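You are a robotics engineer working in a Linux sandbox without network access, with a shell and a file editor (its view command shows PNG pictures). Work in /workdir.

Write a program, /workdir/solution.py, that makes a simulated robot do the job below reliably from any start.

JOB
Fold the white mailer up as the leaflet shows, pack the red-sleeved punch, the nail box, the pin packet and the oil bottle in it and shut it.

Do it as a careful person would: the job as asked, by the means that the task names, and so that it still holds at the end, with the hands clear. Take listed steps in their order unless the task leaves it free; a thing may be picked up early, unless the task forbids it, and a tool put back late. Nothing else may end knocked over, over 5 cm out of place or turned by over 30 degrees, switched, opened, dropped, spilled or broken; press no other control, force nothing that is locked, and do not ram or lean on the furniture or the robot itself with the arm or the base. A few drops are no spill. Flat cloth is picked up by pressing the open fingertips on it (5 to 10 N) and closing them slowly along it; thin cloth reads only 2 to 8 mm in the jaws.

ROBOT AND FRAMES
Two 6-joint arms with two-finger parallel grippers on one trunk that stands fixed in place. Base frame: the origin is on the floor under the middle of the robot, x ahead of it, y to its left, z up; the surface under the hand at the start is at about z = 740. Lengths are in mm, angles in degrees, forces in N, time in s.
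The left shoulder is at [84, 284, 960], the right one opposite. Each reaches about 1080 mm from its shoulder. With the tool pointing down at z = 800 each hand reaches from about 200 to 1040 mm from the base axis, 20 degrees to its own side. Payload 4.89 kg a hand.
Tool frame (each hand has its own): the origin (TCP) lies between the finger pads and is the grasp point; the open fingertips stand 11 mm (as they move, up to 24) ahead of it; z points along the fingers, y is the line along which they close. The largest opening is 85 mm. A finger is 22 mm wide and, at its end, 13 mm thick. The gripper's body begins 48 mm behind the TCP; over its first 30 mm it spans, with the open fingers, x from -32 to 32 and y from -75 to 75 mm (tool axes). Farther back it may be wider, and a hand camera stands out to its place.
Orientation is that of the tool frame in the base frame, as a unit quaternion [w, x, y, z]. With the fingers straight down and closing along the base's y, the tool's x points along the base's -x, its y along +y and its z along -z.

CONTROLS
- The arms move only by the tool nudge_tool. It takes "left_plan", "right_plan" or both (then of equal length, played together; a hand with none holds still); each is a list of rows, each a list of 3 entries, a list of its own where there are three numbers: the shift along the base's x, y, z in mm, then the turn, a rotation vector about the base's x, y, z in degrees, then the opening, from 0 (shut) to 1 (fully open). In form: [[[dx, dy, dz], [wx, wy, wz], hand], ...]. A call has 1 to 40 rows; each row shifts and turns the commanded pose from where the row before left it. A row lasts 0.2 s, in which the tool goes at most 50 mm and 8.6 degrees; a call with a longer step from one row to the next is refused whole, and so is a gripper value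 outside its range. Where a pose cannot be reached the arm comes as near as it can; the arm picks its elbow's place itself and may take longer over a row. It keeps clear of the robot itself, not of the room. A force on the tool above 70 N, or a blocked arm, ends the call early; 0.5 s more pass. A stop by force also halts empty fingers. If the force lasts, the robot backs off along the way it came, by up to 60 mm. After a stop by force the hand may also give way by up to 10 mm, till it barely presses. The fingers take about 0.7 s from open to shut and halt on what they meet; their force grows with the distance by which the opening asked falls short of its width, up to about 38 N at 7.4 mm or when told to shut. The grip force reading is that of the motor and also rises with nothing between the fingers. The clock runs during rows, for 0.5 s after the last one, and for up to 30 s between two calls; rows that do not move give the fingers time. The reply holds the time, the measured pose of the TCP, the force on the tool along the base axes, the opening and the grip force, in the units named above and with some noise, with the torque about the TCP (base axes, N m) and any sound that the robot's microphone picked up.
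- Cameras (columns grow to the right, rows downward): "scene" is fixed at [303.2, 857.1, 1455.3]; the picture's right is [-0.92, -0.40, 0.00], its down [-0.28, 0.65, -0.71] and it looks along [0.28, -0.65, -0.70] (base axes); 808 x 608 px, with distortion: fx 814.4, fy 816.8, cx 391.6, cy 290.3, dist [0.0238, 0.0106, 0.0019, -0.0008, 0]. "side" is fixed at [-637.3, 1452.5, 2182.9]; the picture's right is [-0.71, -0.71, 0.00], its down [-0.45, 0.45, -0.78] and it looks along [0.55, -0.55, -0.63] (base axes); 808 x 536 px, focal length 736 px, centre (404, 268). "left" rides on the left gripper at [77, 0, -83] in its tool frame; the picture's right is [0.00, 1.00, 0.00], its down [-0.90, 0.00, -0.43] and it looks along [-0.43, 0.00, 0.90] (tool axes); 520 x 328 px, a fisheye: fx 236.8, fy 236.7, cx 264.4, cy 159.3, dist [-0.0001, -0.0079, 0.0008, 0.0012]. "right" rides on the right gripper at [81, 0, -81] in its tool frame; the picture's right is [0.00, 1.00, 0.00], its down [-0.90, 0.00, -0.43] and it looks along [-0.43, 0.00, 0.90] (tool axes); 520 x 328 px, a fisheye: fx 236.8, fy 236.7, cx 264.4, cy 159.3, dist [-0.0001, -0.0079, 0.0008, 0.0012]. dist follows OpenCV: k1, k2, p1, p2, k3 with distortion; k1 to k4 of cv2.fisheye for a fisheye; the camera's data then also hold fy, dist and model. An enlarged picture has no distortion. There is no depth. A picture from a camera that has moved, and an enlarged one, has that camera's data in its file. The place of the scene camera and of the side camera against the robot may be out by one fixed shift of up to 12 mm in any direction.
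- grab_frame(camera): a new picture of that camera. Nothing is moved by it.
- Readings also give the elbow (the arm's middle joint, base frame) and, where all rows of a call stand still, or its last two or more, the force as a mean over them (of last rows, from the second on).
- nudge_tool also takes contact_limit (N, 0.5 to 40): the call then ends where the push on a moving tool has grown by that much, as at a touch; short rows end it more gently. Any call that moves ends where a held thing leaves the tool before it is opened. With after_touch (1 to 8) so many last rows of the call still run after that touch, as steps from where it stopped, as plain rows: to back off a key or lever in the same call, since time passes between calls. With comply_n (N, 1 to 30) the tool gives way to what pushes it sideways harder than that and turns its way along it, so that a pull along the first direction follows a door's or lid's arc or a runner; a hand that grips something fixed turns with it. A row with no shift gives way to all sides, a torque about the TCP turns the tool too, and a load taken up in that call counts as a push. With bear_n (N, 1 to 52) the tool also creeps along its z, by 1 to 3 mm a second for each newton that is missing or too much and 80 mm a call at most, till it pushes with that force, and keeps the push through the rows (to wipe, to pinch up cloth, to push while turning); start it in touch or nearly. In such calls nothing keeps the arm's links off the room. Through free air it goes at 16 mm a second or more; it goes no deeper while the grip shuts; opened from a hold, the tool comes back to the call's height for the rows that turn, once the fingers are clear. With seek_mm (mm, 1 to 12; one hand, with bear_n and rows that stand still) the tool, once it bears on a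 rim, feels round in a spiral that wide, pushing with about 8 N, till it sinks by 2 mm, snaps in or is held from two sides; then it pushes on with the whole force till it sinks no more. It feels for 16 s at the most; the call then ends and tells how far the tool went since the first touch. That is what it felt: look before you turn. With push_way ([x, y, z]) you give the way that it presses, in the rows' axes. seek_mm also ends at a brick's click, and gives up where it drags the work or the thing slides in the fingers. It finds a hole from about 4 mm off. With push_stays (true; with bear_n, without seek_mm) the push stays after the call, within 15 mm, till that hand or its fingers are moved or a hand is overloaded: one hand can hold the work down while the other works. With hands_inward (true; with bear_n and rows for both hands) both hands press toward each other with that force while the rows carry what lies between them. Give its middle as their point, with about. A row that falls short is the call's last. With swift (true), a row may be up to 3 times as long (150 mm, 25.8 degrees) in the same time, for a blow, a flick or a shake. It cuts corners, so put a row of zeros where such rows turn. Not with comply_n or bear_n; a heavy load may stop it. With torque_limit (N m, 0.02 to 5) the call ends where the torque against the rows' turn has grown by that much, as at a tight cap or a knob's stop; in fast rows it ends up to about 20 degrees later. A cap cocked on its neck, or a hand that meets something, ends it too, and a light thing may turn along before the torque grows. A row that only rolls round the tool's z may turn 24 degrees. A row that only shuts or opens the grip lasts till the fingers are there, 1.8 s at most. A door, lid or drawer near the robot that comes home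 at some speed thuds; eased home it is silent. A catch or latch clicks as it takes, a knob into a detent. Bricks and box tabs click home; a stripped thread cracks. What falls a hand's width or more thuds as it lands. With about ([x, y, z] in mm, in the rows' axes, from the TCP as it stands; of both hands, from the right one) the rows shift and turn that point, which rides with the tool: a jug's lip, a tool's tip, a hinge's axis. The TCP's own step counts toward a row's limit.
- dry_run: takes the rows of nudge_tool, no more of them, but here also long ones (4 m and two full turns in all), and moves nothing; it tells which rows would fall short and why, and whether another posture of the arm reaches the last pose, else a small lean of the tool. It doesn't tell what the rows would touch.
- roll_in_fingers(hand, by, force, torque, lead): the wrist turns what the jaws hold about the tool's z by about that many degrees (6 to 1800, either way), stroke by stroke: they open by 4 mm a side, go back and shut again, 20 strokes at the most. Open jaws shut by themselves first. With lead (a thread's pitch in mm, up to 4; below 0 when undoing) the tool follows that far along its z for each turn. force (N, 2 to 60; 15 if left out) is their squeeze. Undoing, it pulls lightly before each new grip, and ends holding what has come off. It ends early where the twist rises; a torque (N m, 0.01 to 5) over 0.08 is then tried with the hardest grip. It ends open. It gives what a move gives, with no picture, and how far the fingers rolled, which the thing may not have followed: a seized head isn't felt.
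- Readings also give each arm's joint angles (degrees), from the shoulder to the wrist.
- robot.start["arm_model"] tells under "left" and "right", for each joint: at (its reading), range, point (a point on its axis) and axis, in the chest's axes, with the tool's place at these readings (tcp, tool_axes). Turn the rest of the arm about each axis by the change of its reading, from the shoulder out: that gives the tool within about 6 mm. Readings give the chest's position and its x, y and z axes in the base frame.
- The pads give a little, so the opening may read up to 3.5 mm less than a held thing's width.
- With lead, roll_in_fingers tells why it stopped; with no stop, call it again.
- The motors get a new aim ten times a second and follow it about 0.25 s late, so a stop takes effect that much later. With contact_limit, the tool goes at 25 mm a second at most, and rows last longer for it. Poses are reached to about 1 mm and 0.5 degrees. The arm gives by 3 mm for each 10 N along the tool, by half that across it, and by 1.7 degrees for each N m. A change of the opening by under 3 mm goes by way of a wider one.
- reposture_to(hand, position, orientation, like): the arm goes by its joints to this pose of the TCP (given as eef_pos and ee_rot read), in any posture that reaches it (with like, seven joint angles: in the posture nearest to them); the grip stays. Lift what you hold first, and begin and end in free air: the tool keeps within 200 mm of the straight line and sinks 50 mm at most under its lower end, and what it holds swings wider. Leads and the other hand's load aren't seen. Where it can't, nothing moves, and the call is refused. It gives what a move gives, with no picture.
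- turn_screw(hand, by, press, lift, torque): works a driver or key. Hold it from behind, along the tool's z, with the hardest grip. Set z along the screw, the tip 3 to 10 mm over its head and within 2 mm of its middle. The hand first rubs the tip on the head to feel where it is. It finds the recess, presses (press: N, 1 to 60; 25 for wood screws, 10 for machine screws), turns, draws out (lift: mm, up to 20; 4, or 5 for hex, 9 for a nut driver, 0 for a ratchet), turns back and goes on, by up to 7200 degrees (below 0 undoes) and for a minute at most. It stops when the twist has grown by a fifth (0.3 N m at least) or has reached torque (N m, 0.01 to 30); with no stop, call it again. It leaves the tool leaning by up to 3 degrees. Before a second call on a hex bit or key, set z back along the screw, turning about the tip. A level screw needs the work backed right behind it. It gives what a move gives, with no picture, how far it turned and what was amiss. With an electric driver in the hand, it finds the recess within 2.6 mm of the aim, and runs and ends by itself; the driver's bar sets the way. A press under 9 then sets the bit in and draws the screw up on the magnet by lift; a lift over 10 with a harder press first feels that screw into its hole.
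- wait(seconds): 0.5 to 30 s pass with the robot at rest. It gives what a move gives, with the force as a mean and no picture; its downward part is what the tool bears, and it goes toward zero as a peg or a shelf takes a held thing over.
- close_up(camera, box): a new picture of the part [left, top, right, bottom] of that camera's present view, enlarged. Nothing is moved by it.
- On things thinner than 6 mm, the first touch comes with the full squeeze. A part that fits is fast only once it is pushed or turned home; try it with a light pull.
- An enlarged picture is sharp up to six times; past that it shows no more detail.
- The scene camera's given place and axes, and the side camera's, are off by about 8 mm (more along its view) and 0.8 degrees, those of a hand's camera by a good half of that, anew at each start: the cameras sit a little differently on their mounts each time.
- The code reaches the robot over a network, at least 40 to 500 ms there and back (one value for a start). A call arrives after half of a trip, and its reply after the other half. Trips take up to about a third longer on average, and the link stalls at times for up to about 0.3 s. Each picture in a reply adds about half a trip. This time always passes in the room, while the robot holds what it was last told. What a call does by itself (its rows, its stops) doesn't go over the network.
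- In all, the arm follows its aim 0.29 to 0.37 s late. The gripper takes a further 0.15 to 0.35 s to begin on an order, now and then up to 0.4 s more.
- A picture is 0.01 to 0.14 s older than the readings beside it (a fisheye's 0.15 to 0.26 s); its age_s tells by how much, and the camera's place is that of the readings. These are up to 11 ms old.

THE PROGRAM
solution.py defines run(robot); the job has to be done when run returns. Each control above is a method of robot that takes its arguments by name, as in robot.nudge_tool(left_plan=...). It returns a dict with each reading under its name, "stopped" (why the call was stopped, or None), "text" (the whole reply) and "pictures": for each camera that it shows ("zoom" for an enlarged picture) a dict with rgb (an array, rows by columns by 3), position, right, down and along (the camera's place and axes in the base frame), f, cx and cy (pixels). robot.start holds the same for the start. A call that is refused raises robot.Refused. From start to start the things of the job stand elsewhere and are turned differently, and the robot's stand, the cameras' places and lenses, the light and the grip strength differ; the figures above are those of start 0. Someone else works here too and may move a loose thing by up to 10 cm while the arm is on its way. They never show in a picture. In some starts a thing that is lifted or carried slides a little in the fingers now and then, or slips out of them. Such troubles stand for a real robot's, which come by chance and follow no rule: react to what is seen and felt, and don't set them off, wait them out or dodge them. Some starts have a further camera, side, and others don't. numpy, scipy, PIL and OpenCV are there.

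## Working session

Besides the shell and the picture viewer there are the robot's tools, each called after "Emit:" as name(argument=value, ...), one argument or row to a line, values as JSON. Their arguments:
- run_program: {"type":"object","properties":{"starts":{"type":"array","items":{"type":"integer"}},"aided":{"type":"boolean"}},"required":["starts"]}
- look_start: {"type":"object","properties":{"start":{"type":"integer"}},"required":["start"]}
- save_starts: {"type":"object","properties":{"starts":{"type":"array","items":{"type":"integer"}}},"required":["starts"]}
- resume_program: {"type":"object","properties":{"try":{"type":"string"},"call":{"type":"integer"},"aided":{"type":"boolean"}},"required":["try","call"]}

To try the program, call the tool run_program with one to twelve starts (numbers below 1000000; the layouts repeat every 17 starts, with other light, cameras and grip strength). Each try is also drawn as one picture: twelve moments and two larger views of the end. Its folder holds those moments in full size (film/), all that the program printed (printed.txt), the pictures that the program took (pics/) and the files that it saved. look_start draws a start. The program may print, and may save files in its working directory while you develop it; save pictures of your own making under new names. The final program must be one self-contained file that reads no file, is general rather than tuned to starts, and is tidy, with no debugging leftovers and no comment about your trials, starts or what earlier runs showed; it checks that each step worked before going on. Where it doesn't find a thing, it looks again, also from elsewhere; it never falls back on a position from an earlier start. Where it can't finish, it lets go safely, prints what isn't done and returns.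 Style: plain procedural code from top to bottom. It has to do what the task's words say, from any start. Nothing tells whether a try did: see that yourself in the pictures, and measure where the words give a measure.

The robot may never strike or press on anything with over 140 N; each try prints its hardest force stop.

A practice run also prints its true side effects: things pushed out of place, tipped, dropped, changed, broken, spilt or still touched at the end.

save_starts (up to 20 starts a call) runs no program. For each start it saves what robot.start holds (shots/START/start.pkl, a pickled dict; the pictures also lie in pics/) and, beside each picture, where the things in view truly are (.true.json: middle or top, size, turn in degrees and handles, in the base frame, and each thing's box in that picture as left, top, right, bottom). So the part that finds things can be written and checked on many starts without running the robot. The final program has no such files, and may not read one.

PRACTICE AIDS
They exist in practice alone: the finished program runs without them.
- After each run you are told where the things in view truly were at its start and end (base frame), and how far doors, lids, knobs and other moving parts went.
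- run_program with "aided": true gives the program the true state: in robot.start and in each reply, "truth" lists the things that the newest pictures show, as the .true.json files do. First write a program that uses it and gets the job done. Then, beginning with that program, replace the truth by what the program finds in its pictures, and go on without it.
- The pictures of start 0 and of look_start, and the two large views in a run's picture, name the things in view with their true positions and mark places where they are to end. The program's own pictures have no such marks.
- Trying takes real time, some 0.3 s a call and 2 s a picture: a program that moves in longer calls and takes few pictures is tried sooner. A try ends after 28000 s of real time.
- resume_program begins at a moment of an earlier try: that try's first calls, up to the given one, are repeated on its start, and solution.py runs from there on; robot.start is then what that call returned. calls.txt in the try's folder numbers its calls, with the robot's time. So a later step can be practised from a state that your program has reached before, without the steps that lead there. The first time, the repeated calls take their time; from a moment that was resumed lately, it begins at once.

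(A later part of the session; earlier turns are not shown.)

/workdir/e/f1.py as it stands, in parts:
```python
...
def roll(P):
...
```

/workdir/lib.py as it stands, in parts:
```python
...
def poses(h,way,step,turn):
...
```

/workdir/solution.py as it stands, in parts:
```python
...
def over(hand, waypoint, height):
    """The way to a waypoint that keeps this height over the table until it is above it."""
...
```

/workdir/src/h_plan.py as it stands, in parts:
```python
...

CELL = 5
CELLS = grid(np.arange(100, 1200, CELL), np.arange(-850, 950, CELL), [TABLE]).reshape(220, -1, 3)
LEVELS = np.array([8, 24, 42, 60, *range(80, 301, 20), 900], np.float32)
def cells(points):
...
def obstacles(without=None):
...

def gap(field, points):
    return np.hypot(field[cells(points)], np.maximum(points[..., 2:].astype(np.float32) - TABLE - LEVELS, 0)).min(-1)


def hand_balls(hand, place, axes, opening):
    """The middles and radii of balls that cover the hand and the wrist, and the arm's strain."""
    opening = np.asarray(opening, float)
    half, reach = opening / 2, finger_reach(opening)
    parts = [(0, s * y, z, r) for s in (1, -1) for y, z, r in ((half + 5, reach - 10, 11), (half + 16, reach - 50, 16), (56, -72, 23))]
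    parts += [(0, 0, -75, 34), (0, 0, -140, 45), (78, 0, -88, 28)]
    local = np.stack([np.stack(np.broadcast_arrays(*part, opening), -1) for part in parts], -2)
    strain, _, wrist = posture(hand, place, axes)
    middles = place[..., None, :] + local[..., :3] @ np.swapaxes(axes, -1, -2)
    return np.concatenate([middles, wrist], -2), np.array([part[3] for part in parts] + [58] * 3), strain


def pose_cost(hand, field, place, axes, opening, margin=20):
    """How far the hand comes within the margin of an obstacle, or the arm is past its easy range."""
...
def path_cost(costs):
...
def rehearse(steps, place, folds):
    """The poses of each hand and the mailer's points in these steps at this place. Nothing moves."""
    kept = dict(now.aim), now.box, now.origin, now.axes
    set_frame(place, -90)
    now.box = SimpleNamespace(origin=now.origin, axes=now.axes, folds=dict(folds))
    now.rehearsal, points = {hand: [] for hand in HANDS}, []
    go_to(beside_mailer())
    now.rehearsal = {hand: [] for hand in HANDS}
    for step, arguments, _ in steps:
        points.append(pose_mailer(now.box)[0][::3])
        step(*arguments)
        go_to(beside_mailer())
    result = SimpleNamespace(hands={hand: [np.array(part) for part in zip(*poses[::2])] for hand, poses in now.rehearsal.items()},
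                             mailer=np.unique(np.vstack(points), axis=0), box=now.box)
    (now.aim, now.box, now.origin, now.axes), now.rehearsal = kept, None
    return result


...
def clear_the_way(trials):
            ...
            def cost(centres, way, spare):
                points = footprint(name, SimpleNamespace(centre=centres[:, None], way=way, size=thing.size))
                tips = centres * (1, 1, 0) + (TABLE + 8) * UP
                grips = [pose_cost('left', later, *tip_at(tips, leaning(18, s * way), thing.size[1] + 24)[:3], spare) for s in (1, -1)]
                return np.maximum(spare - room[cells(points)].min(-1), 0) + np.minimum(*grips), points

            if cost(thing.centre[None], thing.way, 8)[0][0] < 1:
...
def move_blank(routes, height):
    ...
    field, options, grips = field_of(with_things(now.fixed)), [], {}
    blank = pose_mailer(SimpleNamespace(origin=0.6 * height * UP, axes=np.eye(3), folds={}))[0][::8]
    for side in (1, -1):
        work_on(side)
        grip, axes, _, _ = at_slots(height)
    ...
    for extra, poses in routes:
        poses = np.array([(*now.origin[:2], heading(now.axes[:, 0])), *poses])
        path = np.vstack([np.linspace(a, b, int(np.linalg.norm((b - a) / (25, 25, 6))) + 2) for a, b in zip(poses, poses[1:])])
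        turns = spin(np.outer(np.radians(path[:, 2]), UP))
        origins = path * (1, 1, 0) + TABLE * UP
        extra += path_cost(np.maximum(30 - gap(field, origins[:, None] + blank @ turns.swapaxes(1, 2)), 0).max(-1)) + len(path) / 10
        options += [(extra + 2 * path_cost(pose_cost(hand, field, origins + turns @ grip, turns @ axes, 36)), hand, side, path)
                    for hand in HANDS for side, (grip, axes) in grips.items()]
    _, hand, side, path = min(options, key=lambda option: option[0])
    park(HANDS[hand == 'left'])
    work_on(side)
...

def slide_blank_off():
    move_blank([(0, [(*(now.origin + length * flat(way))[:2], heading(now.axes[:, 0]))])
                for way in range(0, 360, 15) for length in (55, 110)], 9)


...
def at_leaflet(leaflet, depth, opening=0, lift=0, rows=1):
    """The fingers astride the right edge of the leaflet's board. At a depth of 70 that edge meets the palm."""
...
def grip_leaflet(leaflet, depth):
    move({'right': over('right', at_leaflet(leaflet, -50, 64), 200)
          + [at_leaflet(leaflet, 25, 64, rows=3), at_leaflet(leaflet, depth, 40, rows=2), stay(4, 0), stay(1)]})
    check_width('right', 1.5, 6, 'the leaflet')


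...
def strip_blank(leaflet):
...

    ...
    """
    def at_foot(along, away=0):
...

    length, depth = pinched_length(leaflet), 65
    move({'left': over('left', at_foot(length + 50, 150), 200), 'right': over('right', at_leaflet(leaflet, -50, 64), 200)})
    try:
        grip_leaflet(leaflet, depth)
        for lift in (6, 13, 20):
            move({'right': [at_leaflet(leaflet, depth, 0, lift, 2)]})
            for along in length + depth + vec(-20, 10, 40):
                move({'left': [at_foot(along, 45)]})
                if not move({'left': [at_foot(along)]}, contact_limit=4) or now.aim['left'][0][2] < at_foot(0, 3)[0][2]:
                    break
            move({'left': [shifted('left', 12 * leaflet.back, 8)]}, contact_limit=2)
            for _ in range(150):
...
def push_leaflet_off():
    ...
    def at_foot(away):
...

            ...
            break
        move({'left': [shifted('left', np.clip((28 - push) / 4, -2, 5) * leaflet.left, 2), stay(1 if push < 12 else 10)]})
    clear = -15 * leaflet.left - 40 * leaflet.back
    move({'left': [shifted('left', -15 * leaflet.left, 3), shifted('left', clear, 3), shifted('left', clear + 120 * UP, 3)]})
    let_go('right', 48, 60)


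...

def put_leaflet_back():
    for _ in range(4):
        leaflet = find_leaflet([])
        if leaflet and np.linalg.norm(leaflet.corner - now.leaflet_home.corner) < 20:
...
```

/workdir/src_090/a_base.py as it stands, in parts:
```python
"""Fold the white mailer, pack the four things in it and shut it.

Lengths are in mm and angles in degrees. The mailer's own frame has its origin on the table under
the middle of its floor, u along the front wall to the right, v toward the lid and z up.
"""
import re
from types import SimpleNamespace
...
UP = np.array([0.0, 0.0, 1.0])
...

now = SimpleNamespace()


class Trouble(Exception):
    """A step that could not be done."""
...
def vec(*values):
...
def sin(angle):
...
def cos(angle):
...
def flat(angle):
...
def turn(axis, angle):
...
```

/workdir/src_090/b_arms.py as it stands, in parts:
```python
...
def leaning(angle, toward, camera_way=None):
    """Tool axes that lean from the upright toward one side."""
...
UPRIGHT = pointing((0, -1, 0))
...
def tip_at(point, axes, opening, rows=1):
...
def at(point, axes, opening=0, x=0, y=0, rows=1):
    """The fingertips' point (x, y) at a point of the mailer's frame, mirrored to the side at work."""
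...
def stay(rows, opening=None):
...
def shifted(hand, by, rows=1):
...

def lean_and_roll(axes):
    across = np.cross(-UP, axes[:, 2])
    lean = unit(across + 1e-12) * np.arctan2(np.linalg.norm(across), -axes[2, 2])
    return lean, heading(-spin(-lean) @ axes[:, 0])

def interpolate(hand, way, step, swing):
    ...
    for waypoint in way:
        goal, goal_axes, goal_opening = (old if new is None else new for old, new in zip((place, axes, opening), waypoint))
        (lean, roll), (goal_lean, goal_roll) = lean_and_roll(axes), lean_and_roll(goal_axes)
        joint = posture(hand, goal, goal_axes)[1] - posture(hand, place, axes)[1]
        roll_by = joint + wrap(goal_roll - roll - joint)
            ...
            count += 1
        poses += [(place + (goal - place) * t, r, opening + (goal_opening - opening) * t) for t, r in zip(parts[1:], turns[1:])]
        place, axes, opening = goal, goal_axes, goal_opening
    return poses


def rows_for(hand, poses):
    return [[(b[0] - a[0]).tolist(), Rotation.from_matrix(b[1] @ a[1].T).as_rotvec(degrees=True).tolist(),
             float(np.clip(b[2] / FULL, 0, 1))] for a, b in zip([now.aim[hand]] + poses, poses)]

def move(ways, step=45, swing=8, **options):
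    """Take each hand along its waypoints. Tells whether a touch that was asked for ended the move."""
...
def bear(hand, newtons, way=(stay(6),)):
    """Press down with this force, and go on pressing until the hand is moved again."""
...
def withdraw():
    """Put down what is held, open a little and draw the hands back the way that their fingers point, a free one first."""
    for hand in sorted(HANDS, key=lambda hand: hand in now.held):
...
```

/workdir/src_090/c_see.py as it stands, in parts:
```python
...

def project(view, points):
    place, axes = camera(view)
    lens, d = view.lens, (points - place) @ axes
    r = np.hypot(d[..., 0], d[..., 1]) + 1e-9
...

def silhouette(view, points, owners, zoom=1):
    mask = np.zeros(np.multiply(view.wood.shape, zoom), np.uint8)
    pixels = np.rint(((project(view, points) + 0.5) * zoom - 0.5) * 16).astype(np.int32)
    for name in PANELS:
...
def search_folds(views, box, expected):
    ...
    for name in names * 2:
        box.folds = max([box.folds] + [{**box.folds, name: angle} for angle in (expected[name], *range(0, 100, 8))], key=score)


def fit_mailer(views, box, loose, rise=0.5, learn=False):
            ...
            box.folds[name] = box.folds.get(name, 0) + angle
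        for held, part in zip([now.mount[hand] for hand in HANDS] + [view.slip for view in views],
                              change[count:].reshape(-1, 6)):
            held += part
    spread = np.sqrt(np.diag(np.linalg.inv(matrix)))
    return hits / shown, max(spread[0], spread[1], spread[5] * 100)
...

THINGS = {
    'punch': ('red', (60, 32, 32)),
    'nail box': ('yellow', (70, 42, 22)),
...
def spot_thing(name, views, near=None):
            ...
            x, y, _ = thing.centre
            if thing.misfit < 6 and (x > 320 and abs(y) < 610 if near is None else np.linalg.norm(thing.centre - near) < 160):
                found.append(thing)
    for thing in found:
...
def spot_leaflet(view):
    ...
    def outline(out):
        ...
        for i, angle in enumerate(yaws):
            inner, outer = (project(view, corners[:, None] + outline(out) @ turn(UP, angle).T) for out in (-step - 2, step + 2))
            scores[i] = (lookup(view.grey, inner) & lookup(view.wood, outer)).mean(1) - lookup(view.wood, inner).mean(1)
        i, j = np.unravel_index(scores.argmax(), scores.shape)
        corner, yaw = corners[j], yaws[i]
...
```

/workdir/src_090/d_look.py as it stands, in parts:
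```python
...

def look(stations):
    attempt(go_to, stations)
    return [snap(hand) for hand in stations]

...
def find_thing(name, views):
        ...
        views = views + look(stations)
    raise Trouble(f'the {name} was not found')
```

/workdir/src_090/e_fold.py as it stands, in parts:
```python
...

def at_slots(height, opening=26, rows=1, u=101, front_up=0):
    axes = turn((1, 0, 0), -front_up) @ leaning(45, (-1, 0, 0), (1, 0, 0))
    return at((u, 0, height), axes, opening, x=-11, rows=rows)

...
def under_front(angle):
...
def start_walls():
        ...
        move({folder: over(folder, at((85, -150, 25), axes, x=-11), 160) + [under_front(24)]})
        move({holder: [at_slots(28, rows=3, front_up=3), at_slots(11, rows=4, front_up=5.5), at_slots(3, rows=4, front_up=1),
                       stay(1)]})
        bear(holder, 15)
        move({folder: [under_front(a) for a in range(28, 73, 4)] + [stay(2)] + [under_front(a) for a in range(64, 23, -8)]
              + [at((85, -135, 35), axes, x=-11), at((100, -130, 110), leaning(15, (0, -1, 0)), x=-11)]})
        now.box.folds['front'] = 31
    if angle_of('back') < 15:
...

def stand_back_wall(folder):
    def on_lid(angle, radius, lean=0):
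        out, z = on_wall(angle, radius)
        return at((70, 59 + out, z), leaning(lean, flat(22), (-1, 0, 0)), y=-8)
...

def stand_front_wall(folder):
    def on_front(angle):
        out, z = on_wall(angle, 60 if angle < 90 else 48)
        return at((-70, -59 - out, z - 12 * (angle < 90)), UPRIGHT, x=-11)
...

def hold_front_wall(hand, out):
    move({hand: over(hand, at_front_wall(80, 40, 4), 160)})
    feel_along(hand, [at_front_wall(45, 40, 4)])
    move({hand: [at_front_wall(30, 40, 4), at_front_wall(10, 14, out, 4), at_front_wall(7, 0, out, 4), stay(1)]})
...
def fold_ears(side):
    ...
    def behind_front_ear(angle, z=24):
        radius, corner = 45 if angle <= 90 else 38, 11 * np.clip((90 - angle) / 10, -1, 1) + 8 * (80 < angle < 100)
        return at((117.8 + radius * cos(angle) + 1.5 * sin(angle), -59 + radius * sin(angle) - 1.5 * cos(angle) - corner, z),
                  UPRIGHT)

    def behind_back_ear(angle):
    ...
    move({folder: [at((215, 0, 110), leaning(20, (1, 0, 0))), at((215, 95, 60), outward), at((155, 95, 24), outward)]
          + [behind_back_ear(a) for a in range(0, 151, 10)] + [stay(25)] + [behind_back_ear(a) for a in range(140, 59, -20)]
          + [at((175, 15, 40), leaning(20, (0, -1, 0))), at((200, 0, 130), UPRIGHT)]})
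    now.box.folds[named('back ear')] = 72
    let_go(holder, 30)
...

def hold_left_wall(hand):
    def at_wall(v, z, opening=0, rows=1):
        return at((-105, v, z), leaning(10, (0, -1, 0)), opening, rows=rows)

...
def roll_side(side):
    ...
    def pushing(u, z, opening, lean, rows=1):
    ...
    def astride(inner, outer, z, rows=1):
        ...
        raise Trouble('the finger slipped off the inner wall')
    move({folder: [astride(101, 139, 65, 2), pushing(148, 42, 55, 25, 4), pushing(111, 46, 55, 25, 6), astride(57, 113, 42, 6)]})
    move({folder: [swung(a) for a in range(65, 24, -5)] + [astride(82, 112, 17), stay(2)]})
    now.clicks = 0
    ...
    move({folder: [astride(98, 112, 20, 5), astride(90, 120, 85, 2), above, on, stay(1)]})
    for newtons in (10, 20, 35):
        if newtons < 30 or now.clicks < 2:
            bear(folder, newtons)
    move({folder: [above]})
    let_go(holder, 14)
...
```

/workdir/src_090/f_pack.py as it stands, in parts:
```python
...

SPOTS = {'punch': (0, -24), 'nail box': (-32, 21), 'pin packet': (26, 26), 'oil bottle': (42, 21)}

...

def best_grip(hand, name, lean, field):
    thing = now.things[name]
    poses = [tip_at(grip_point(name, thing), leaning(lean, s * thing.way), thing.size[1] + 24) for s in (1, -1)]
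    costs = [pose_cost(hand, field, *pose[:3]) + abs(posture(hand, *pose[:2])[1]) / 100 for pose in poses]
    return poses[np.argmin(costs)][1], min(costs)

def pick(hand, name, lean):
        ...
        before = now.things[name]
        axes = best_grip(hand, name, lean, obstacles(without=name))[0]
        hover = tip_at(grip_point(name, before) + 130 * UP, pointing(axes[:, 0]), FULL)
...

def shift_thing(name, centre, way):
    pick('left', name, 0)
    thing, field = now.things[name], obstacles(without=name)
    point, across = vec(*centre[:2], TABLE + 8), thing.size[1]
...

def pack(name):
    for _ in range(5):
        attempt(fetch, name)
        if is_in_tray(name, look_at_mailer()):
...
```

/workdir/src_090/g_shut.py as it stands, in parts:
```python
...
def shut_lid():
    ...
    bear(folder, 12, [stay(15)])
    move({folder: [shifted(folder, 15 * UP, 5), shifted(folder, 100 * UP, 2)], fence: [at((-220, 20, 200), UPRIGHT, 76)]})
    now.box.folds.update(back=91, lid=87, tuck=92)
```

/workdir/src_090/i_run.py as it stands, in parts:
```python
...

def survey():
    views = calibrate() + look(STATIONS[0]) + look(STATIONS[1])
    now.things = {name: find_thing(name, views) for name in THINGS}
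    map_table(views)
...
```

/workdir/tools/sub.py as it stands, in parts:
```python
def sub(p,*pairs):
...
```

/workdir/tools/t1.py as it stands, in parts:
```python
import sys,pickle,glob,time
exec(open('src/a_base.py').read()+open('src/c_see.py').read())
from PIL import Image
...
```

```bash
cd /workdir; cp -r src /tmp/src_before; python3 - <<'E'
exec(open('tools/sub.py').read())
sub('src/a_base.py',
('''"""Fold the white mailer, pack the four things in it and shut it.

Lengths''','''"""Fold the white mailer, pack the four things in it and shut it.

The hand cameras find the blank, the things and the free room on the table. Each step is checked by
fitting a model of the mailer to new pictures, and is done again if it fell short.

Lengths'''),
('''now = SimpleNamespace()
''','''# What is known at present: the last reply, the hands' aims, the mailer's model and frame, the things and the map.
now = SimpleNamespace()
'''))
sub('src/b_arms.py',
('''        goal, goal_axes, goal_opening = (old if new is None else new for old, new in zip((place, axes, opening), waypoint))
''','''        goal, goal_axes, goal_opening = (old if new is None else new
                                         for old, new in zip((place, axes, opening), waypoint))
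'''),
('''        poses += [(place + (goal - place) * t, r, opening + (goal_opening - opening) * t) for t, r in zip(parts[1:], turns[1:])]
''','''        poses += [(place + (goal - place) * t, r, opening + (goal_opening - opening) * t)
                  for t, r in zip(parts[1:], turns[1:])]
'''),
('''    """Put down what is held, open a little and draw the hands back the way that their fingers point, a free one first."""''',
 '''    """Put down what is held, open a little and draw the hands back along their fingers, a free one first."""'''),
('''def lean_and_roll(axes):
''','''def lean_and_roll(axes):
    """Tool axes as a lean from the upright (a rotation vector) and a roll."""
'''),
('''def rows_for(hand, poses):
''','''def rows_for(hand, poses):
    """The rows of nudge_tool that lead through these poses."""
'''))
sub('src/c_see.py',
('''        box.folds = max([box.folds] + [{**box.folds, name: angle} for angle in (expected[name], *range(0, 100, 8))], key=score)
''','''        options = [{**box.folds, name: angle} for angle in (expected[name], *range(0, 100, 8))]
        box.folds = max([box.folds] + options, key=score)
'''),
('''            if thing.misfit < 6 and (x > 320 and abs(y) < 610 if near is None else np.linalg.norm(thing.centre - near) < 160):
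''','''            likely = x > 320 and abs(y) < 610 if near is None else np.linalg.norm(thing.centre - near) < 160
            if likely and thing.misfit < 6:
'''),
('''            inner, outer = (project(view, corners[:, None] + outline(out) @ turn(UP, angle).T) for out in (-step - 2, step + 2))
''','''            inner, outer = (project(view, corners[:, None] + outline(out) @ turn(UP, angle).T)
                            for out in (-step - 2, step + 2))
'''),
('''def silhouette(view, points, owners, zoom=1):
''','''def silhouette(view, points, owners, zoom=1):
    """The mask that the mailer's model covers in this view."""
'''),
('''def project(view, points):
''','''def project(view, points):
    """The pixels of these points in a fisheye view."""
'''),
('''        for held, part in zip([now.mount[hand] for hand in HANDS] + [view.slip for view in views],
                              change[count:].reshape(-1, 6)):
            held += part
''','''        for error, part in zip([now.mount[hand] for hand in HANDS] + [view.slip for view in views],
                               change[count:].reshape(-1, 6)):
            error += part
'''),
('''THINGS = {
''','''# Each thing's colour and the size of the part that has this colour.
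THINGS = {
'''))
sub('src/d_look.py',
('''def look(stations):
''','''def look(stations):
    """Take these hands to their stations and return a view from each."""
'''),
('''    raise Trouble(f'the {name} was not found')
''','''    raise Trouble(f'the {name} was not found')
'''))
sub('src/e_fold.py',
('''        move({holder: [at_slots(28, rows=3, front_up=3), at_slots(11, rows=4, front_up=5.5), at_slots(3, rows=4, front_up=1),
                       stay(1)]})''','''        move({holder: [at_slots(28, rows=3, front_up=3), at_slots(11, rows=4, front_up=5.5),
                       at_slots(3, rows=4, front_up=1), stay(1)]})'''),
('''        move({folder: [under_front(a) for a in range(28, 73, 4)] + [stay(2)] + [under_front(a) for a in range(64, 23, -8)]
''','''        move({folder: [under_front(a) for a in range(28, 73, 4)] + [stay(2)]
              + [under_front(a) for a in range(64, 23, -8)]
'''),
('''        return at((117.8 + radius * cos(angle) + 1.5 * sin(angle), -59 + radius * sin(angle) - 1.5 * cos(angle) - corner, z),
                  UPRIGHT)''','''        return at(vec(117.8, -59 - corner, z) + radius * flat(angle) + 1.5 * flat(angle - 90), UPRIGHT)'''),
('''          + [behind_back_ear(a) for a in range(0, 151, 10)] + [stay(25)] + [behind_back_ear(a) for a in range(140, 59, -20)]
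''','''          + [behind_back_ear(a) for a in range(0, 151, 10)] + [stay(25)]
          + [behind_back_ear(a) for a in range(140, 59, -20)]
'''),
('''    move({folder: [astride(101, 139, 65, 2), pushing(148, 42, 55, 25, 4), pushing(111, 46, 55, 25, 6), astride(57, 113, 42, 6)]})''',
'''    move({folder: [astride(101, 139, 65, 2), pushing(148, 42, 55, 25, 4), pushing(111, 46, 55, 25, 6),
                   astride(57, 113, 42, 6)]})'''),
('''    for newtons in (10, 20, 35):
        if newtons < 30 or now.clicks < 2:
            bear(folder, newtons)
''','''    bear(folder, 10)
    for newtons in (20, 30, 38):
        both_clicked = now.clicks >= 2
        bear(folder, newtons)
        if both_clicked:
            break
'''),
('''def stand_back_wall(folder):
''','''def stand_back_wall(folder):
    """Raise the back wall by the lid, then bend it on by pressing on the wall itself."""
'''),
('''def stand_front_wall(folder):
''','''def stand_front_wall(folder):
    """Bend the front wall over the floor with the side of the shut fingers."""
'''),
('''def hold_front_wall(hand, out):
''','''def hold_front_wall(hand, out):
    """Grip the front wall, leaning out by this angle, and press the tray on the table."""
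'''),
('''def hold_left_wall(hand):
''','''def hold_left_wall(hand):
    """Grip the finished double wall on the left and press the tray on the table."""
'''),
('''def at_slots(height, opening=26, rows=1, u=101, front_up=0):
''','''def at_slots(height, opening=26, rows=1, u=101, front_up=0):
    """The fingertips' lower corners over the two slots of one side, at this height."""
'''))
sub('src/f_pack.py',
('''SPOTS = {''','''# Where each thing is set down in the tray, as (u, v).
SPOTS = {'''),
('''def best_grip(hand, name, lean, field):
''','''def grip_axes(hand, name, lean, field):
    """Of the two ways round to grip a thing, the one that is freer and easier for the arm."""
'''),
('''    return poses[np.argmin(costs)][1], min(costs)''','''    return poses[np.argmin(costs)][1]'''),
('''best_grip(hand, name, lean, obstacles(without=name))[0]''','''grip_axes(hand, name, lean, obstacles(without=name))'''),
('''def shift_thing(name, centre, way):
''','''def shift_thing(name, centre, way):
    """Pick a thing up and lay it down elsewhere on the table."""
'''),
('''def pack(name):
''','''def pack(name):
    """Fetch a thing until it is seen in the tray."""
'''))
sub('src/g_shut.py',
('''    move({folder: [shifted(folder, 15 * UP, 5), shifted(folder, 100 * UP, 2)], fence: [at((-220, 20, 200), UPRIGHT, 76)]})''',
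'''    move({folder: [shifted(folder, 15 * UP, 5), shifted(folder, 100 * UP, 2)],
          fence: [at((-220, 20, 200), UPRIGHT, 76)]})'''))
sub('src/h_plan.py',
('''    parts = [(0, s * y, z, r) for s in (1, -1) for y, z, r in ((half + 5, reach - 10, 11), (half + 16, reach - 50, 16), (56, -72, 23))]
''','''    finger = (half + 5, reach - 10, 11), (half + 16, reach - 50, 16), (56, -72, 23)
    parts = [(0, s * y, z, r) for s in (1, -1) for y, z, r in finger]
'''),
('''    result = SimpleNamespace(hands={hand: [np.array(part) for part in zip(*poses[::2])] for hand, poses in now.rehearsal.items()},
                             mailer=np.unique(np.vstack(points), axis=0), box=now.box)''',
'''    hands = {hand: [np.array(part) for part in zip(*poses[::2])] for hand, poses in now.rehearsal.items()}
    result = SimpleNamespace(hands=hands, mailer=np.unique(np.vstack(points), axis=0), box=now.box)'''),
('''                grips = [pose_cost('left', later, *tip_at(tips, leaning(18, s * way), thing.size[1] + 24)[:3], spare) for s in (1, -1)]
''','''                grips = [pose_cost('left', later, *tip_at(tips, leaning(18, s * way), thing.size[1] + 24)[:3], spare)
                         for s in (1, -1)]
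'''),
('''        path = np.vstack([np.linspace(a, b, int(np.linalg.norm((b - a) / (25, 25, 6))) + 2) for a, b in zip(poses, poses[1:])])
''','''        path = np.vstack([np.linspace(a, b, int(np.linalg.norm((b - a) / (25, 25, 6))) + 2)
                          for a, b in zip(poses, poses[1:])])
'''),
('''        extra += path_cost(np.maximum(30 - gap(field, origins[:, None] + blank @ turns.swapaxes(1, 2)), 0).max(-1)) + len(path) / 10
        options += [(extra + 2 * path_cost(pose_cost(hand, field, origins + turns @ grip, turns @ axes, 36)), hand, side, path)
                    for hand in HANDS for side, (grip, axes) in grips.items()]
''','''        gaps = gap(field, origins[:, None] + blank @ turns.swapaxes(1, 2))
        extra += path_cost(np.maximum(30 - gaps, 0).max(-1)) + len(path) / 10
        for hand in HANDS:
            for side, (grip, axes) in grips.items():
                costs = pose_cost(hand, field, origins + turns @ grip, turns @ axes, 36)
                options.append((extra + 2 * path_cost(costs), hand, side, path))
'''),
('''        move({'right': [at_leaflet(leaflet, depth, 0, lift, 2)]})
            for along in length + depth + vec(-20, 10, 40):
                move({'left': [at_foot(along, 45)]})
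                if not move({'left': [at_foot(along)]}, contact_limit=4) or now.aim['left'][0][2] < at_foot(0, 3)[0][2]:
''','''        move({'right': [at_leaflet(leaflet, depth, 0, lift, 2)]})
            for along in length + depth + vec(-20, 10, 40):
                move({'left': [at_foot(along, 45)]})
                touched = move({'left': [at_foot(along)]}, contact_limit=4)
                if not touched or now.aim['left'][0][2] < at_foot(0, 3)[0][2]:
'''),
('''        move({'left': [shifted('left', np.clip((28 - push) / 4, -2, 5) * leaflet.left, 2), stay(1 if push < 12 else 10)]})
''','''        step = np.clip((28 - push) / 4, -2, 5)
        move({'left': [shifted('left', step * leaflet.left, 2), stay(1 if push < 12 else 10)]})
'''),
('''    move({'left': [shifted('left', -15 * leaflet.left, 3), shifted('left', clear, 3), shifted('left', clear + 120 * UP, 3)]})''',
'''    move({'left': [shifted('left', by, 3) for by in (-15 * leaflet.left, clear, clear + 120 * UP)]})'''),
('''CELL = 5
''','''# The table is mapped as heights on a grid of square cells.
CELL = 5
'''),
('''def gap(field, points):
''','''def gap(field, points):
    """How far these points are from the nearest obstacle."""
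'''),
('''def slide_blank_off():
''','''def slide_blank_off():
    """Draw the blank a short way along the table, to where it is freest."""
'''),
('''def put_leaflet_back():
''','''def put_leaflet_back():
    """Slide the leaflet until it is seen where it first stood."""
'''))
sub('src/i_run.py',
('''def survey():
''','''def survey():
    """Measure the blank, find the things and map the table."""
'''))
E
awk 'length>120 {print FILENAME":"FNR": "length}' src/[a-i]_*.py; ./mk2; diff <(cd /tmp/src_before; cat [a-i]_*.py) solution.py | grep -c '^[<>]'; grep -n -B3 -A3 '^# ------' solution.py | grep -v '^--' | head -120
```

```text
src/h_plan.py:276: 123
1757 solution.py
111
28-    """A step that could not be done."""
29-
30-
31:# ---------------------------------------------------------------- geometry
32-
33-def vec(*values):
34-    return np.array(values, float)
71-    return np.stack(np.meshgrid(*axes, indexing='ij'), -1).reshape(-1, len(axes)).astype(float)
72-
73-
74:# ---------------------------------------------------------------- tool poses
75-# A waypoint is (place, axes, opening, least number of rows); None keeps what was before.
76-
77-def pointing(camera_way, z=(0, 0, -1)):
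143-    return HANDS[::side]
144-
145-
146:# ---------------------------------------------------------------- arms
147-
148-def posture(hand, place, axes):
149-    """How far past its easy range the arm is at these poses, its last joint's angle, and its wrist's parts."""
324-        return False
325-
326-
327:# ---------------------------------------------------------------- pictures
328-
329-def prepare(hand, picture):
330-    """A hand camera's picture with its colours taken relative to the table's wood."""
390-    return image[np.where(inside, y, 0), np.where(inside, x, 0)] * inside
391-
392-
393:# ---------------------------------------------------------------- the mailer's model
394-
395-def cut_panels():
396-    """Each panel of the flat blank: its parent, a point on its crease, its way out and its outline."""
591-    return hits / shown, max(spread[0], spread[1], spread[5] * 100)
592-
593-
594:# ---------------------------------------------------------------- the things to pack
595-
596-# Each thing's colour and the size of the part that has this colour.
597-THINGS = {
659-               key=lambda thing: thing.misfit + thing.distance / 150 - thing.witnesses)
660-
661-
662:# ---------------------------------------------------------------- the leaflet's stand
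663-
664-LEAFLET_WIDTH, LEAFLET_LEAN = 420, 27.5
665-
687-    return SimpleNamespace(corner=corner, back=flat(yaw), left=flat(yaw + 90), slope=turn(UP, yaw) @ slope)
688-
689-
690:# ---------------------------------------------------------------- looking
691-# A station is the place of the TCP and the roll of the upright tool.
692-
693-STATIONS = ({'left': (500, 200, 1120, 0), 'right': (500, -200, 1120, 0)},
782-    raise Trouble(f'the {name} was not found')
783-
784-
785:# ---------------------------------------------------------------- folding the tray
786-# Card springs back, so each crease is bent well past its place and held there for a while.
787-
788-def named(part):
1049-    let_go(holder, 34)
1050-
1051-
1052:# ---------------------------------------------------------------- picking and packing
1053-
1054-# Where each thing is set down in the tray, as (u, v).
1055-SPOTS = {'punch': (0, -24), 'nail box': (-32, 21), 'pin packet': (26, 26), 'oil bottle': (42, 21)}
1173-    raise Trouble(f'the {name} could not be packed')
1174-
1175-
1176:# ---------------------------------------------------------------- shutting the lid
1177-# Here the lid's lean is counted from the upright toward the front wall.
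1178-
1179-def lid_way(lean):
1270-    now.box.folds.update(back=91, lid=87, tuck=92)
1271-
1272-
1273:# ---------------------------------------------------------------- room on the table
1274-
1275-# The table is mapped as heights on a grid of square cells.
1276-CELL = 5
1509-    move_blank(routes + [(60, [(*via, yaw)]) for via in grid((560, 620), (-100, -30, 40))], 75)
1510-
1511-
1512:# ---------------------------------------------------------------- a blank that is pinched in the leaflet's foot
1513-
1514-def at_leaflet(leaflet, depth, opening=0, lift=0, rows=1):
1515-    """The fingers astride the right edge of the leaflet's board. At a depth of 70 that edge meets the palm."""
1654-    raise Trouble('the leaflet could not be put back')
1655-
1656-
1657:# ---------------------------------------------------------------- the job
1658-# A step comes with its arguments and the least angles at which it must leave its creases.
1659-
1660-FIRST_FOLDS = (
```

```bash
cd /workdir; sed -n 276p src/h_plan.py; python3 - <<'E'
exec(open('tools/sub.py').read())
sub('src/h_plan.py',
('''          + [at_leaflet(leaflet, 25, 64, rows=3), at_leaflet(leaflet, depth, 40, rows=2), stay(4, 0), stay(1)]})''',
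 '''          + [at_leaflet(leaflet, 25, 64, rows=3), at_leaflet(leaflet, depth, 40, rows=2), stay(4, 0), stay(1)]})'''),
('''    move({'left': over('left', at_foot(length + 50, 150), 200), 'right': over('right', at_leaflet(leaflet, -50, 64), 200)})''',
'''    move({'left': over('left', at_foot(length + 50, 150), 200),
          'right': over('right', at_leaflet(leaflet, -50, 64), 200)})'''))
E
awk 'length>120 {print FILENAME":"FNR": "length}' src/[a-i]_*.py; ./mk2; grep -c DEV solution.py; cp -r src src_091
```

```text
    move({'left': over('left', at_foot(length + 50, 150), 200), 'right': over('right', at_leaflet(leaflet, -50, 64), 200)})
1758 solution.py
0
```

Emit:
run_program(
  starts=[64,65,66,67,68,69,70,71,72,73,74,75],
  aided=false,
)

```text
start 64: the program ran to its end; ended at 864 s after 283 calls; force stops 0; side effects: none; picture: runs/091_start64/film.png
truly, at the start (base frame, mm): white mailer middle [678.0, -26.0, 741.0], turned -70.0 degrees; red-sleeved punch middle [560.0, -279.0, 762.0], turned -135.0 degrees; white mailer inside top [682.0, -25.0, 743.0], turned -70.0 degrees; nail box middle [677.0, 343.0, 751.0], turned 31.0 degrees; pin packet middle [753.0, 247.0, 749.0], turned 126.0 degrees; oil bottle middle [860.0, 235.0, 749.0], turned 138.0 degrees; punch rest middle [560.0, -279.0, 745.0], turned -135.0 degrees; white mailer right front ear middle [640.0, -179.0, 741.0], turned to -0.0 degrees (shut 90.0, open 0.0); white mailer right inner wall middle [749.0, -220.0, 741.0], turned to 0.0 degrees (shut 90.0, open 0.0); white mailer right wall top middle [738.0, -188.0, 741.0], turned to 0.0 degrees (shut 90.0, open 0.0); white mailer right outer wall middle [726.0, -156.0, 741.0], turned to -0.0 degrees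 (shut 90.0, open 0.0); white mailer front wall middle [594.0, -57.0, 741.0], turned to 0.0 degrees (shut 90.0, open 0.0); white mailer right back ear middle [806.0, -119.0, 741.0], turned to 0.0 degrees (shut 90.0, open 0.0); leaflet middle [934.0, 509.0, 873.0], turned -91.0 degrees; white mailer left inner wall middle [607.0, 168.0, 741.0], turned to 0.0 degrees (shut 90.0, open 0.0); white mailer back wall middle [762.0, 5.0, 741.0], turned to -0.0 degrees (shut 90.0, open 0.0)
truly, at the end (base frame, mm): white mailer middle [597.0, 29.0, 741.0], turned -91.0 degrees; red-sleeved punch middle [560.0, 24.0, 759.0], turned -91.0 degrees; white mailer inside top [601.0, 29.0, 743.0], turned -91.0 degrees; nail box middle [615.0, 92.0, 754.0], turned -1.0 degrees; pin packet middle [618.0, 45.0, 752.0], turned 178.0 degrees; oil bottle middle [611.0, -12.0, 752.0], turned 179.0 degrees; white mailer left wall top middle [599.0, 134.0, 803.0], turned to 90.0 degrees (shut 90.0, open 0.0); white mailer right wall top middle [594.0, -77.0, 803.0], turned to 88.4 degrees (shut 90.0, open 0.0); white mailer left front ear middle [563.0, 135.0, 773.0], turned to 89.5 degrees (shut 90.0, open 0.0); white mailer left lid wing middle [599.0, 126.0, 778.0], turned to 89.0 degrees (shut 90.0, open 0.0); white mailer right front ear middle [559.0, -76.0, 773.0], turned to 89.5 degrees (shut 90.0, open 0.0); white mailer left outer wall middle [599.0, 137.0, 772.0], turned to 89.5 degrees (shut 90.0, open 0.0); white mailer right lid wing middle [595.0, -69.0, 778.0], turned to 89.0 degrees (shut 90.0, open 0.0); white mailer right outer wall middle [594.0, -80.0, 772.0], turned to 89.5 degrees (shut 90.0, open 0.0); white mailer left inner wall middle [599.0, 130.0, 773.0],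 turned to 89.4 degrees (shut 90.0, open 0.0); white mailer right inner wall middle [594.0, -73.0, 773.0], turned to 90.9 degrees (shut 90.0, open 0.0)
truly, parts that move: white mailer right front ear turns from 90 (shut) to 0 (open) degrees: -0 at the start, -0 to -0 on the way, -0 at the end; white mailer right inner wall turns from 90 (shut) to 0 (open) degrees: 0 at the start, 0 to 0 on the way, -0 at the end; white mailer right wall top turns from 90 (shut) to 0 (open) degrees: 0 at the start, 0 to 0 on the way, -0 at the end; white mailer right outer wall turns from 90 (shut) to 0 (open) degrees: -0 at the start, -0 to -0 on the way, 0 at the end; white mailer front wall turns from 90 (shut) to 0 (open) degrees: 0 at the start, 0 to 0 on the way, 0 at the end; white mailer right back ear turns from 90 (shut) to 0 (open) degrees: 0 at the start, 0 to 0 on the way, 0 at the end; white mailer left inner wall turns from 90 (shut) to 0 (open) degrees: 0 at the start, 0 to 0 on the way, 0 at the end; white mailer back wall turns from 90 (shut) to 0 (open) degrees: -0 at the start, -0 to -0 on the way, 0 at the end
The mailer is folded, packed and shut.

start 65: the program ran to its end; ended at 912 s after 301 calls; force stops 0; side effects: none; picture: runs/091_start65/film.png
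truly, at the start (base frame, mm): white mailer middle [602.0, 27.0, 741.0], turned -40.0 degrees; red-sleeved punch middle [613.0, -372.0, 762.0], turned -65.0 degrees; white mailer inside top [604.0, 31.0, 743.0], turned -40.0 degrees; nail box middle [410.0, 448.0, 751.0], turned -79.0 degrees; pin packet middle [527.0, 266.0, 749.0], turned 161.0 degrees; oil bottle middle [535.0, 406.0, 749.0], turned 92.0 degrees; white mailer front wall middle [544.0, -41.0, 741.0], turned to 0.0 degrees (shut 90.0, open 0.0); white mailer right front ear middle [645.0, -125.0, 741.0], turned to -0.0 degrees (shut 90.0, open 0.0); white mailer left lid wing middle [626.0, 241.0, 741.0], turned to 0.0 degrees (shut 90.0, open 0.0); white mailer left back ear middle [559.0, 180.0, 741.0], turned to 0.0 degrees (shut 90.0, open 0.0); white mailer left inner wall middle [444.0, 161.0, 741.0], turned to 0.0 degrees (shut 90.0, open 0.0); white mailer right outer wall middle [708.0, -62.0, 741.0], turned to -0.0 degrees (shut 90.0, open 0.0); white mailer left wall top middle [470.0, 139.0, 741.0], turned to 0.0 degrees (shut 90.0, open 0.0); white mailer left front ear middle [445.0, 45.0, 741.0], turned to -0.0 degrees (shut 90.0, open 0.0); white mailer right wall top middle [733.0, -84.0, 741.0], turned to 0.0 degrees (shut 90.0, open 0.0); white mailer left outer wall middle [496.0, 117.0, 741.0], turned to -0.0 degrees (shut 90.0, open 0.0)
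truly, at the end (base frame, mm): white mailer middle [586.0, 40.0, 741.0], turned -90.0 degrees; red-sleeved punch middle [546.0, 42.0, 758.0], turned 90.0 degrees; white mailer inside top [590.0, 40.0, 743.0], turned -90.0 degrees; nail box middle [598.0, 105.0, 754.0], turned 180.0 degrees; pin packet middle [604.0, 55.0, 752.0], turned 179.0 degrees; oil bottle middle [598.0, -2.0, 752.0], turned 0.0 degrees; white mailer left wall top middle [586.0, 145.0, 802.0], turned to 93.7 degrees (shut 90.0, open 0.0); white mailer right wall top middle [585.0, -65.0, 802.0], turned to 94.8 degrees (shut 90.0, open 0.0); white mailer left lid wing middle [586.0, 137.0, 778.0], turned to 89.0 degrees (shut 90.0, open 0.0); white mailer left outer wall middle [586.0, 148.0, 772.0], turned to 89.6 degrees (shut 90.0, open 0.0); white mailer left front ear middle [551.0, 145.0, 773.0], turned to 89.5 degrees (shut 90.0, open 0.0); white mailer right lid wing middle [585.0, -58.0, 778.0], turned to 88.0 degrees (shut 90.0, open 0.0); white mailer left inner wall middle [586.0, 141.0, 772.0], turned to 85.6 degrees (shut 90.0, open 0.0); white mailer right outer wall middle [585.0, -69.0, 772.0], turned to 89.6 degrees (shut 90.0, open 0.0); white mailer right front ear middle [550.0, -65.0, 773.0], turned to 89.5 degrees (shut 90.0, open 0.0); white mailer right inner wall middle [585.0, -62.0, 772.0], turned to 85.4 degrees (shut 90.0, open 0.0)
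truly, parts that move: white mailer front wall turns from 90 (shut) to 0 (open) degrees: 0 at the start, 0 to 0 on the way, 0 at the end; white mailer right front ear turns from 90 (shut) to 0 (open) degrees: -0 at the start, -0 to -0 on the way, -0 at the end; white mailer left lid wing turns from 90 (shut) to 0 (open) degrees: 0 at the start, 0 to 0 on the way, 0 at the end; white mailer left back ear turns from 90 (shut) to 0 (open) degrees: 0 at the start, 0 to 0 on the way, 0 at the end; white mailer left inner wall turns from 90 (shut) to 0 (open) degrees: 0 at the start, 0 to 0 on the way, 0 at the end; white mailer right outer wall turns from 90 (shut) to 0 (open) degrees: -0 at the start, -0 to -0 on the way, -0 at the end; white mailer left wall top turns from 90 (shut) to 0 (open) degrees: 0 at the start, 0 to 0 on the way, 0 at the end; white mailer left front ear turns from 90 (shut) to 0 (open) degrees: -0 at the start, -0 to -0 on the way, 0 at the end
The mailer is folded, packed and shut.

start 66: the program ran to its end; ended at 1094 s after 359 calls; force stops 0; side effects: none; picture: runs/091_start66/film.png
truly, at the start (base frame, mm): white mailer middle [673.0, -43.0, 743.0], turned -116.0 degrees; red-sleeved punch middle [755.0, -332.0, 762.0], turned 172.0 degrees; white mailer inside top [676.0, -45.0, 745.0], turned -116.0 degrees; nail box middle [452.0, 122.0, 751.0], turned -111.0 degrees; pin packet middle [527.0, 29.0, 749.0], turned 101.0 degrees; oil bottle middle [641.0, 225.0, 749.0], turned 1.0 degrees; white mailer right back ear middle [693.0, -200.0, 745.0], turned to -0.0 degrees (shut 90.0, open 0.0); white mailer right lid wing middle [779.0, -230.0, 744.0], turned to -0.0 degrees (shut 90.0, open 0.0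); white mailer right wall top middle [596.0, -198.0, 743.0], turned to -0.1 degrees (shut 90.0, open 0.0); white mailer right outer wall middle [611.0, -168.0, 743.0], turned to -0.0 degrees (shut 90.0, open 0.0); white mailer right inner wall middle [581.0, -228.0, 743.0], turned to -0.0 degrees (shut 90.0, open 0.0); punch rest middle [755.0, -334.0, 745.0], turned 172.0 degrees; white mailer back wall middle [753.0, -83.0, 745.0], turned to -1.7 degrees (shut 90.0, open 0.0); white mailer lid middle [832.0, -122.0, 744.0], turned to -0.9 degrees (shut 90.0, open 0.0); white mailer right front ear middle [535.0, -122.0, 742.0], turned to 0.1 degrees (shut 90.0, open 0.0); white mailer tuck flap middle [907.0, -160.0, 742.0], turned to 0.0 degrees (shut 90.0, open 0.0)
truly, at the end (base frame, mm): white mailer middle [584.0, -12.0, 741.0], turned -92.0 degrees; red-sleeved punch middle [549.0, -16.0, 759.0], turned -92.0 degrees; white mailer inside top [588.0, -13.0, 743.0], turned -92.0 degrees; nail box middle [606.0, 54.0, 754.0], turned 177.0 degrees; pin packet middle [610.0, 2.0, 752.0], turned 175.0 degrees; oil bottle middle [603.0, -54.0, 752.0], turned -2.0 degrees; white mailer back wall middle [642.0, -15.0, 772.0], turned to 91.3 degrees (shut 90.0, open 0.0); white mailer lid middle [584.0, -12.0, 800.0], turned to 91.0 degrees (shut 90.0, open 0.0); white mailer left back ear middle [621.0, 91.0, 770.0], turned to 89.5 degrees (shut 90.0, open 0.0); white mailer left wall top middle [588.0, 93.0, 803.0], turned to 87.2 degrees (shut 90.0, open 0.0); white mailer left lid wing middle [588.0, 85.0, 778.0], turned to 89.0 degrees (shut 90.0, open 0.0); white mailer left inner wall middle [588.0, 89.0, 773.0], turned to 92.2 degrees (shut 90.0, open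 0.0); white mailer left outer wall middle [589.0, 96.0, 772.0], turned to 89.5 degrees (shut 90.0, open 0.0); white mailer right back ear middle [612.0, -119.0, 770.0], turned to 89.5 degrees (shut 90.0, open 0.0); white mailer right wall top middle [580.0, -117.0, 802.0], turned to 93.7 degrees (shut 90.0, open 0.0); white mailer right lid wing middle [580.0, -110.0, 778.0], turned to 89.0 degrees (shut 90.0, open 0.0)
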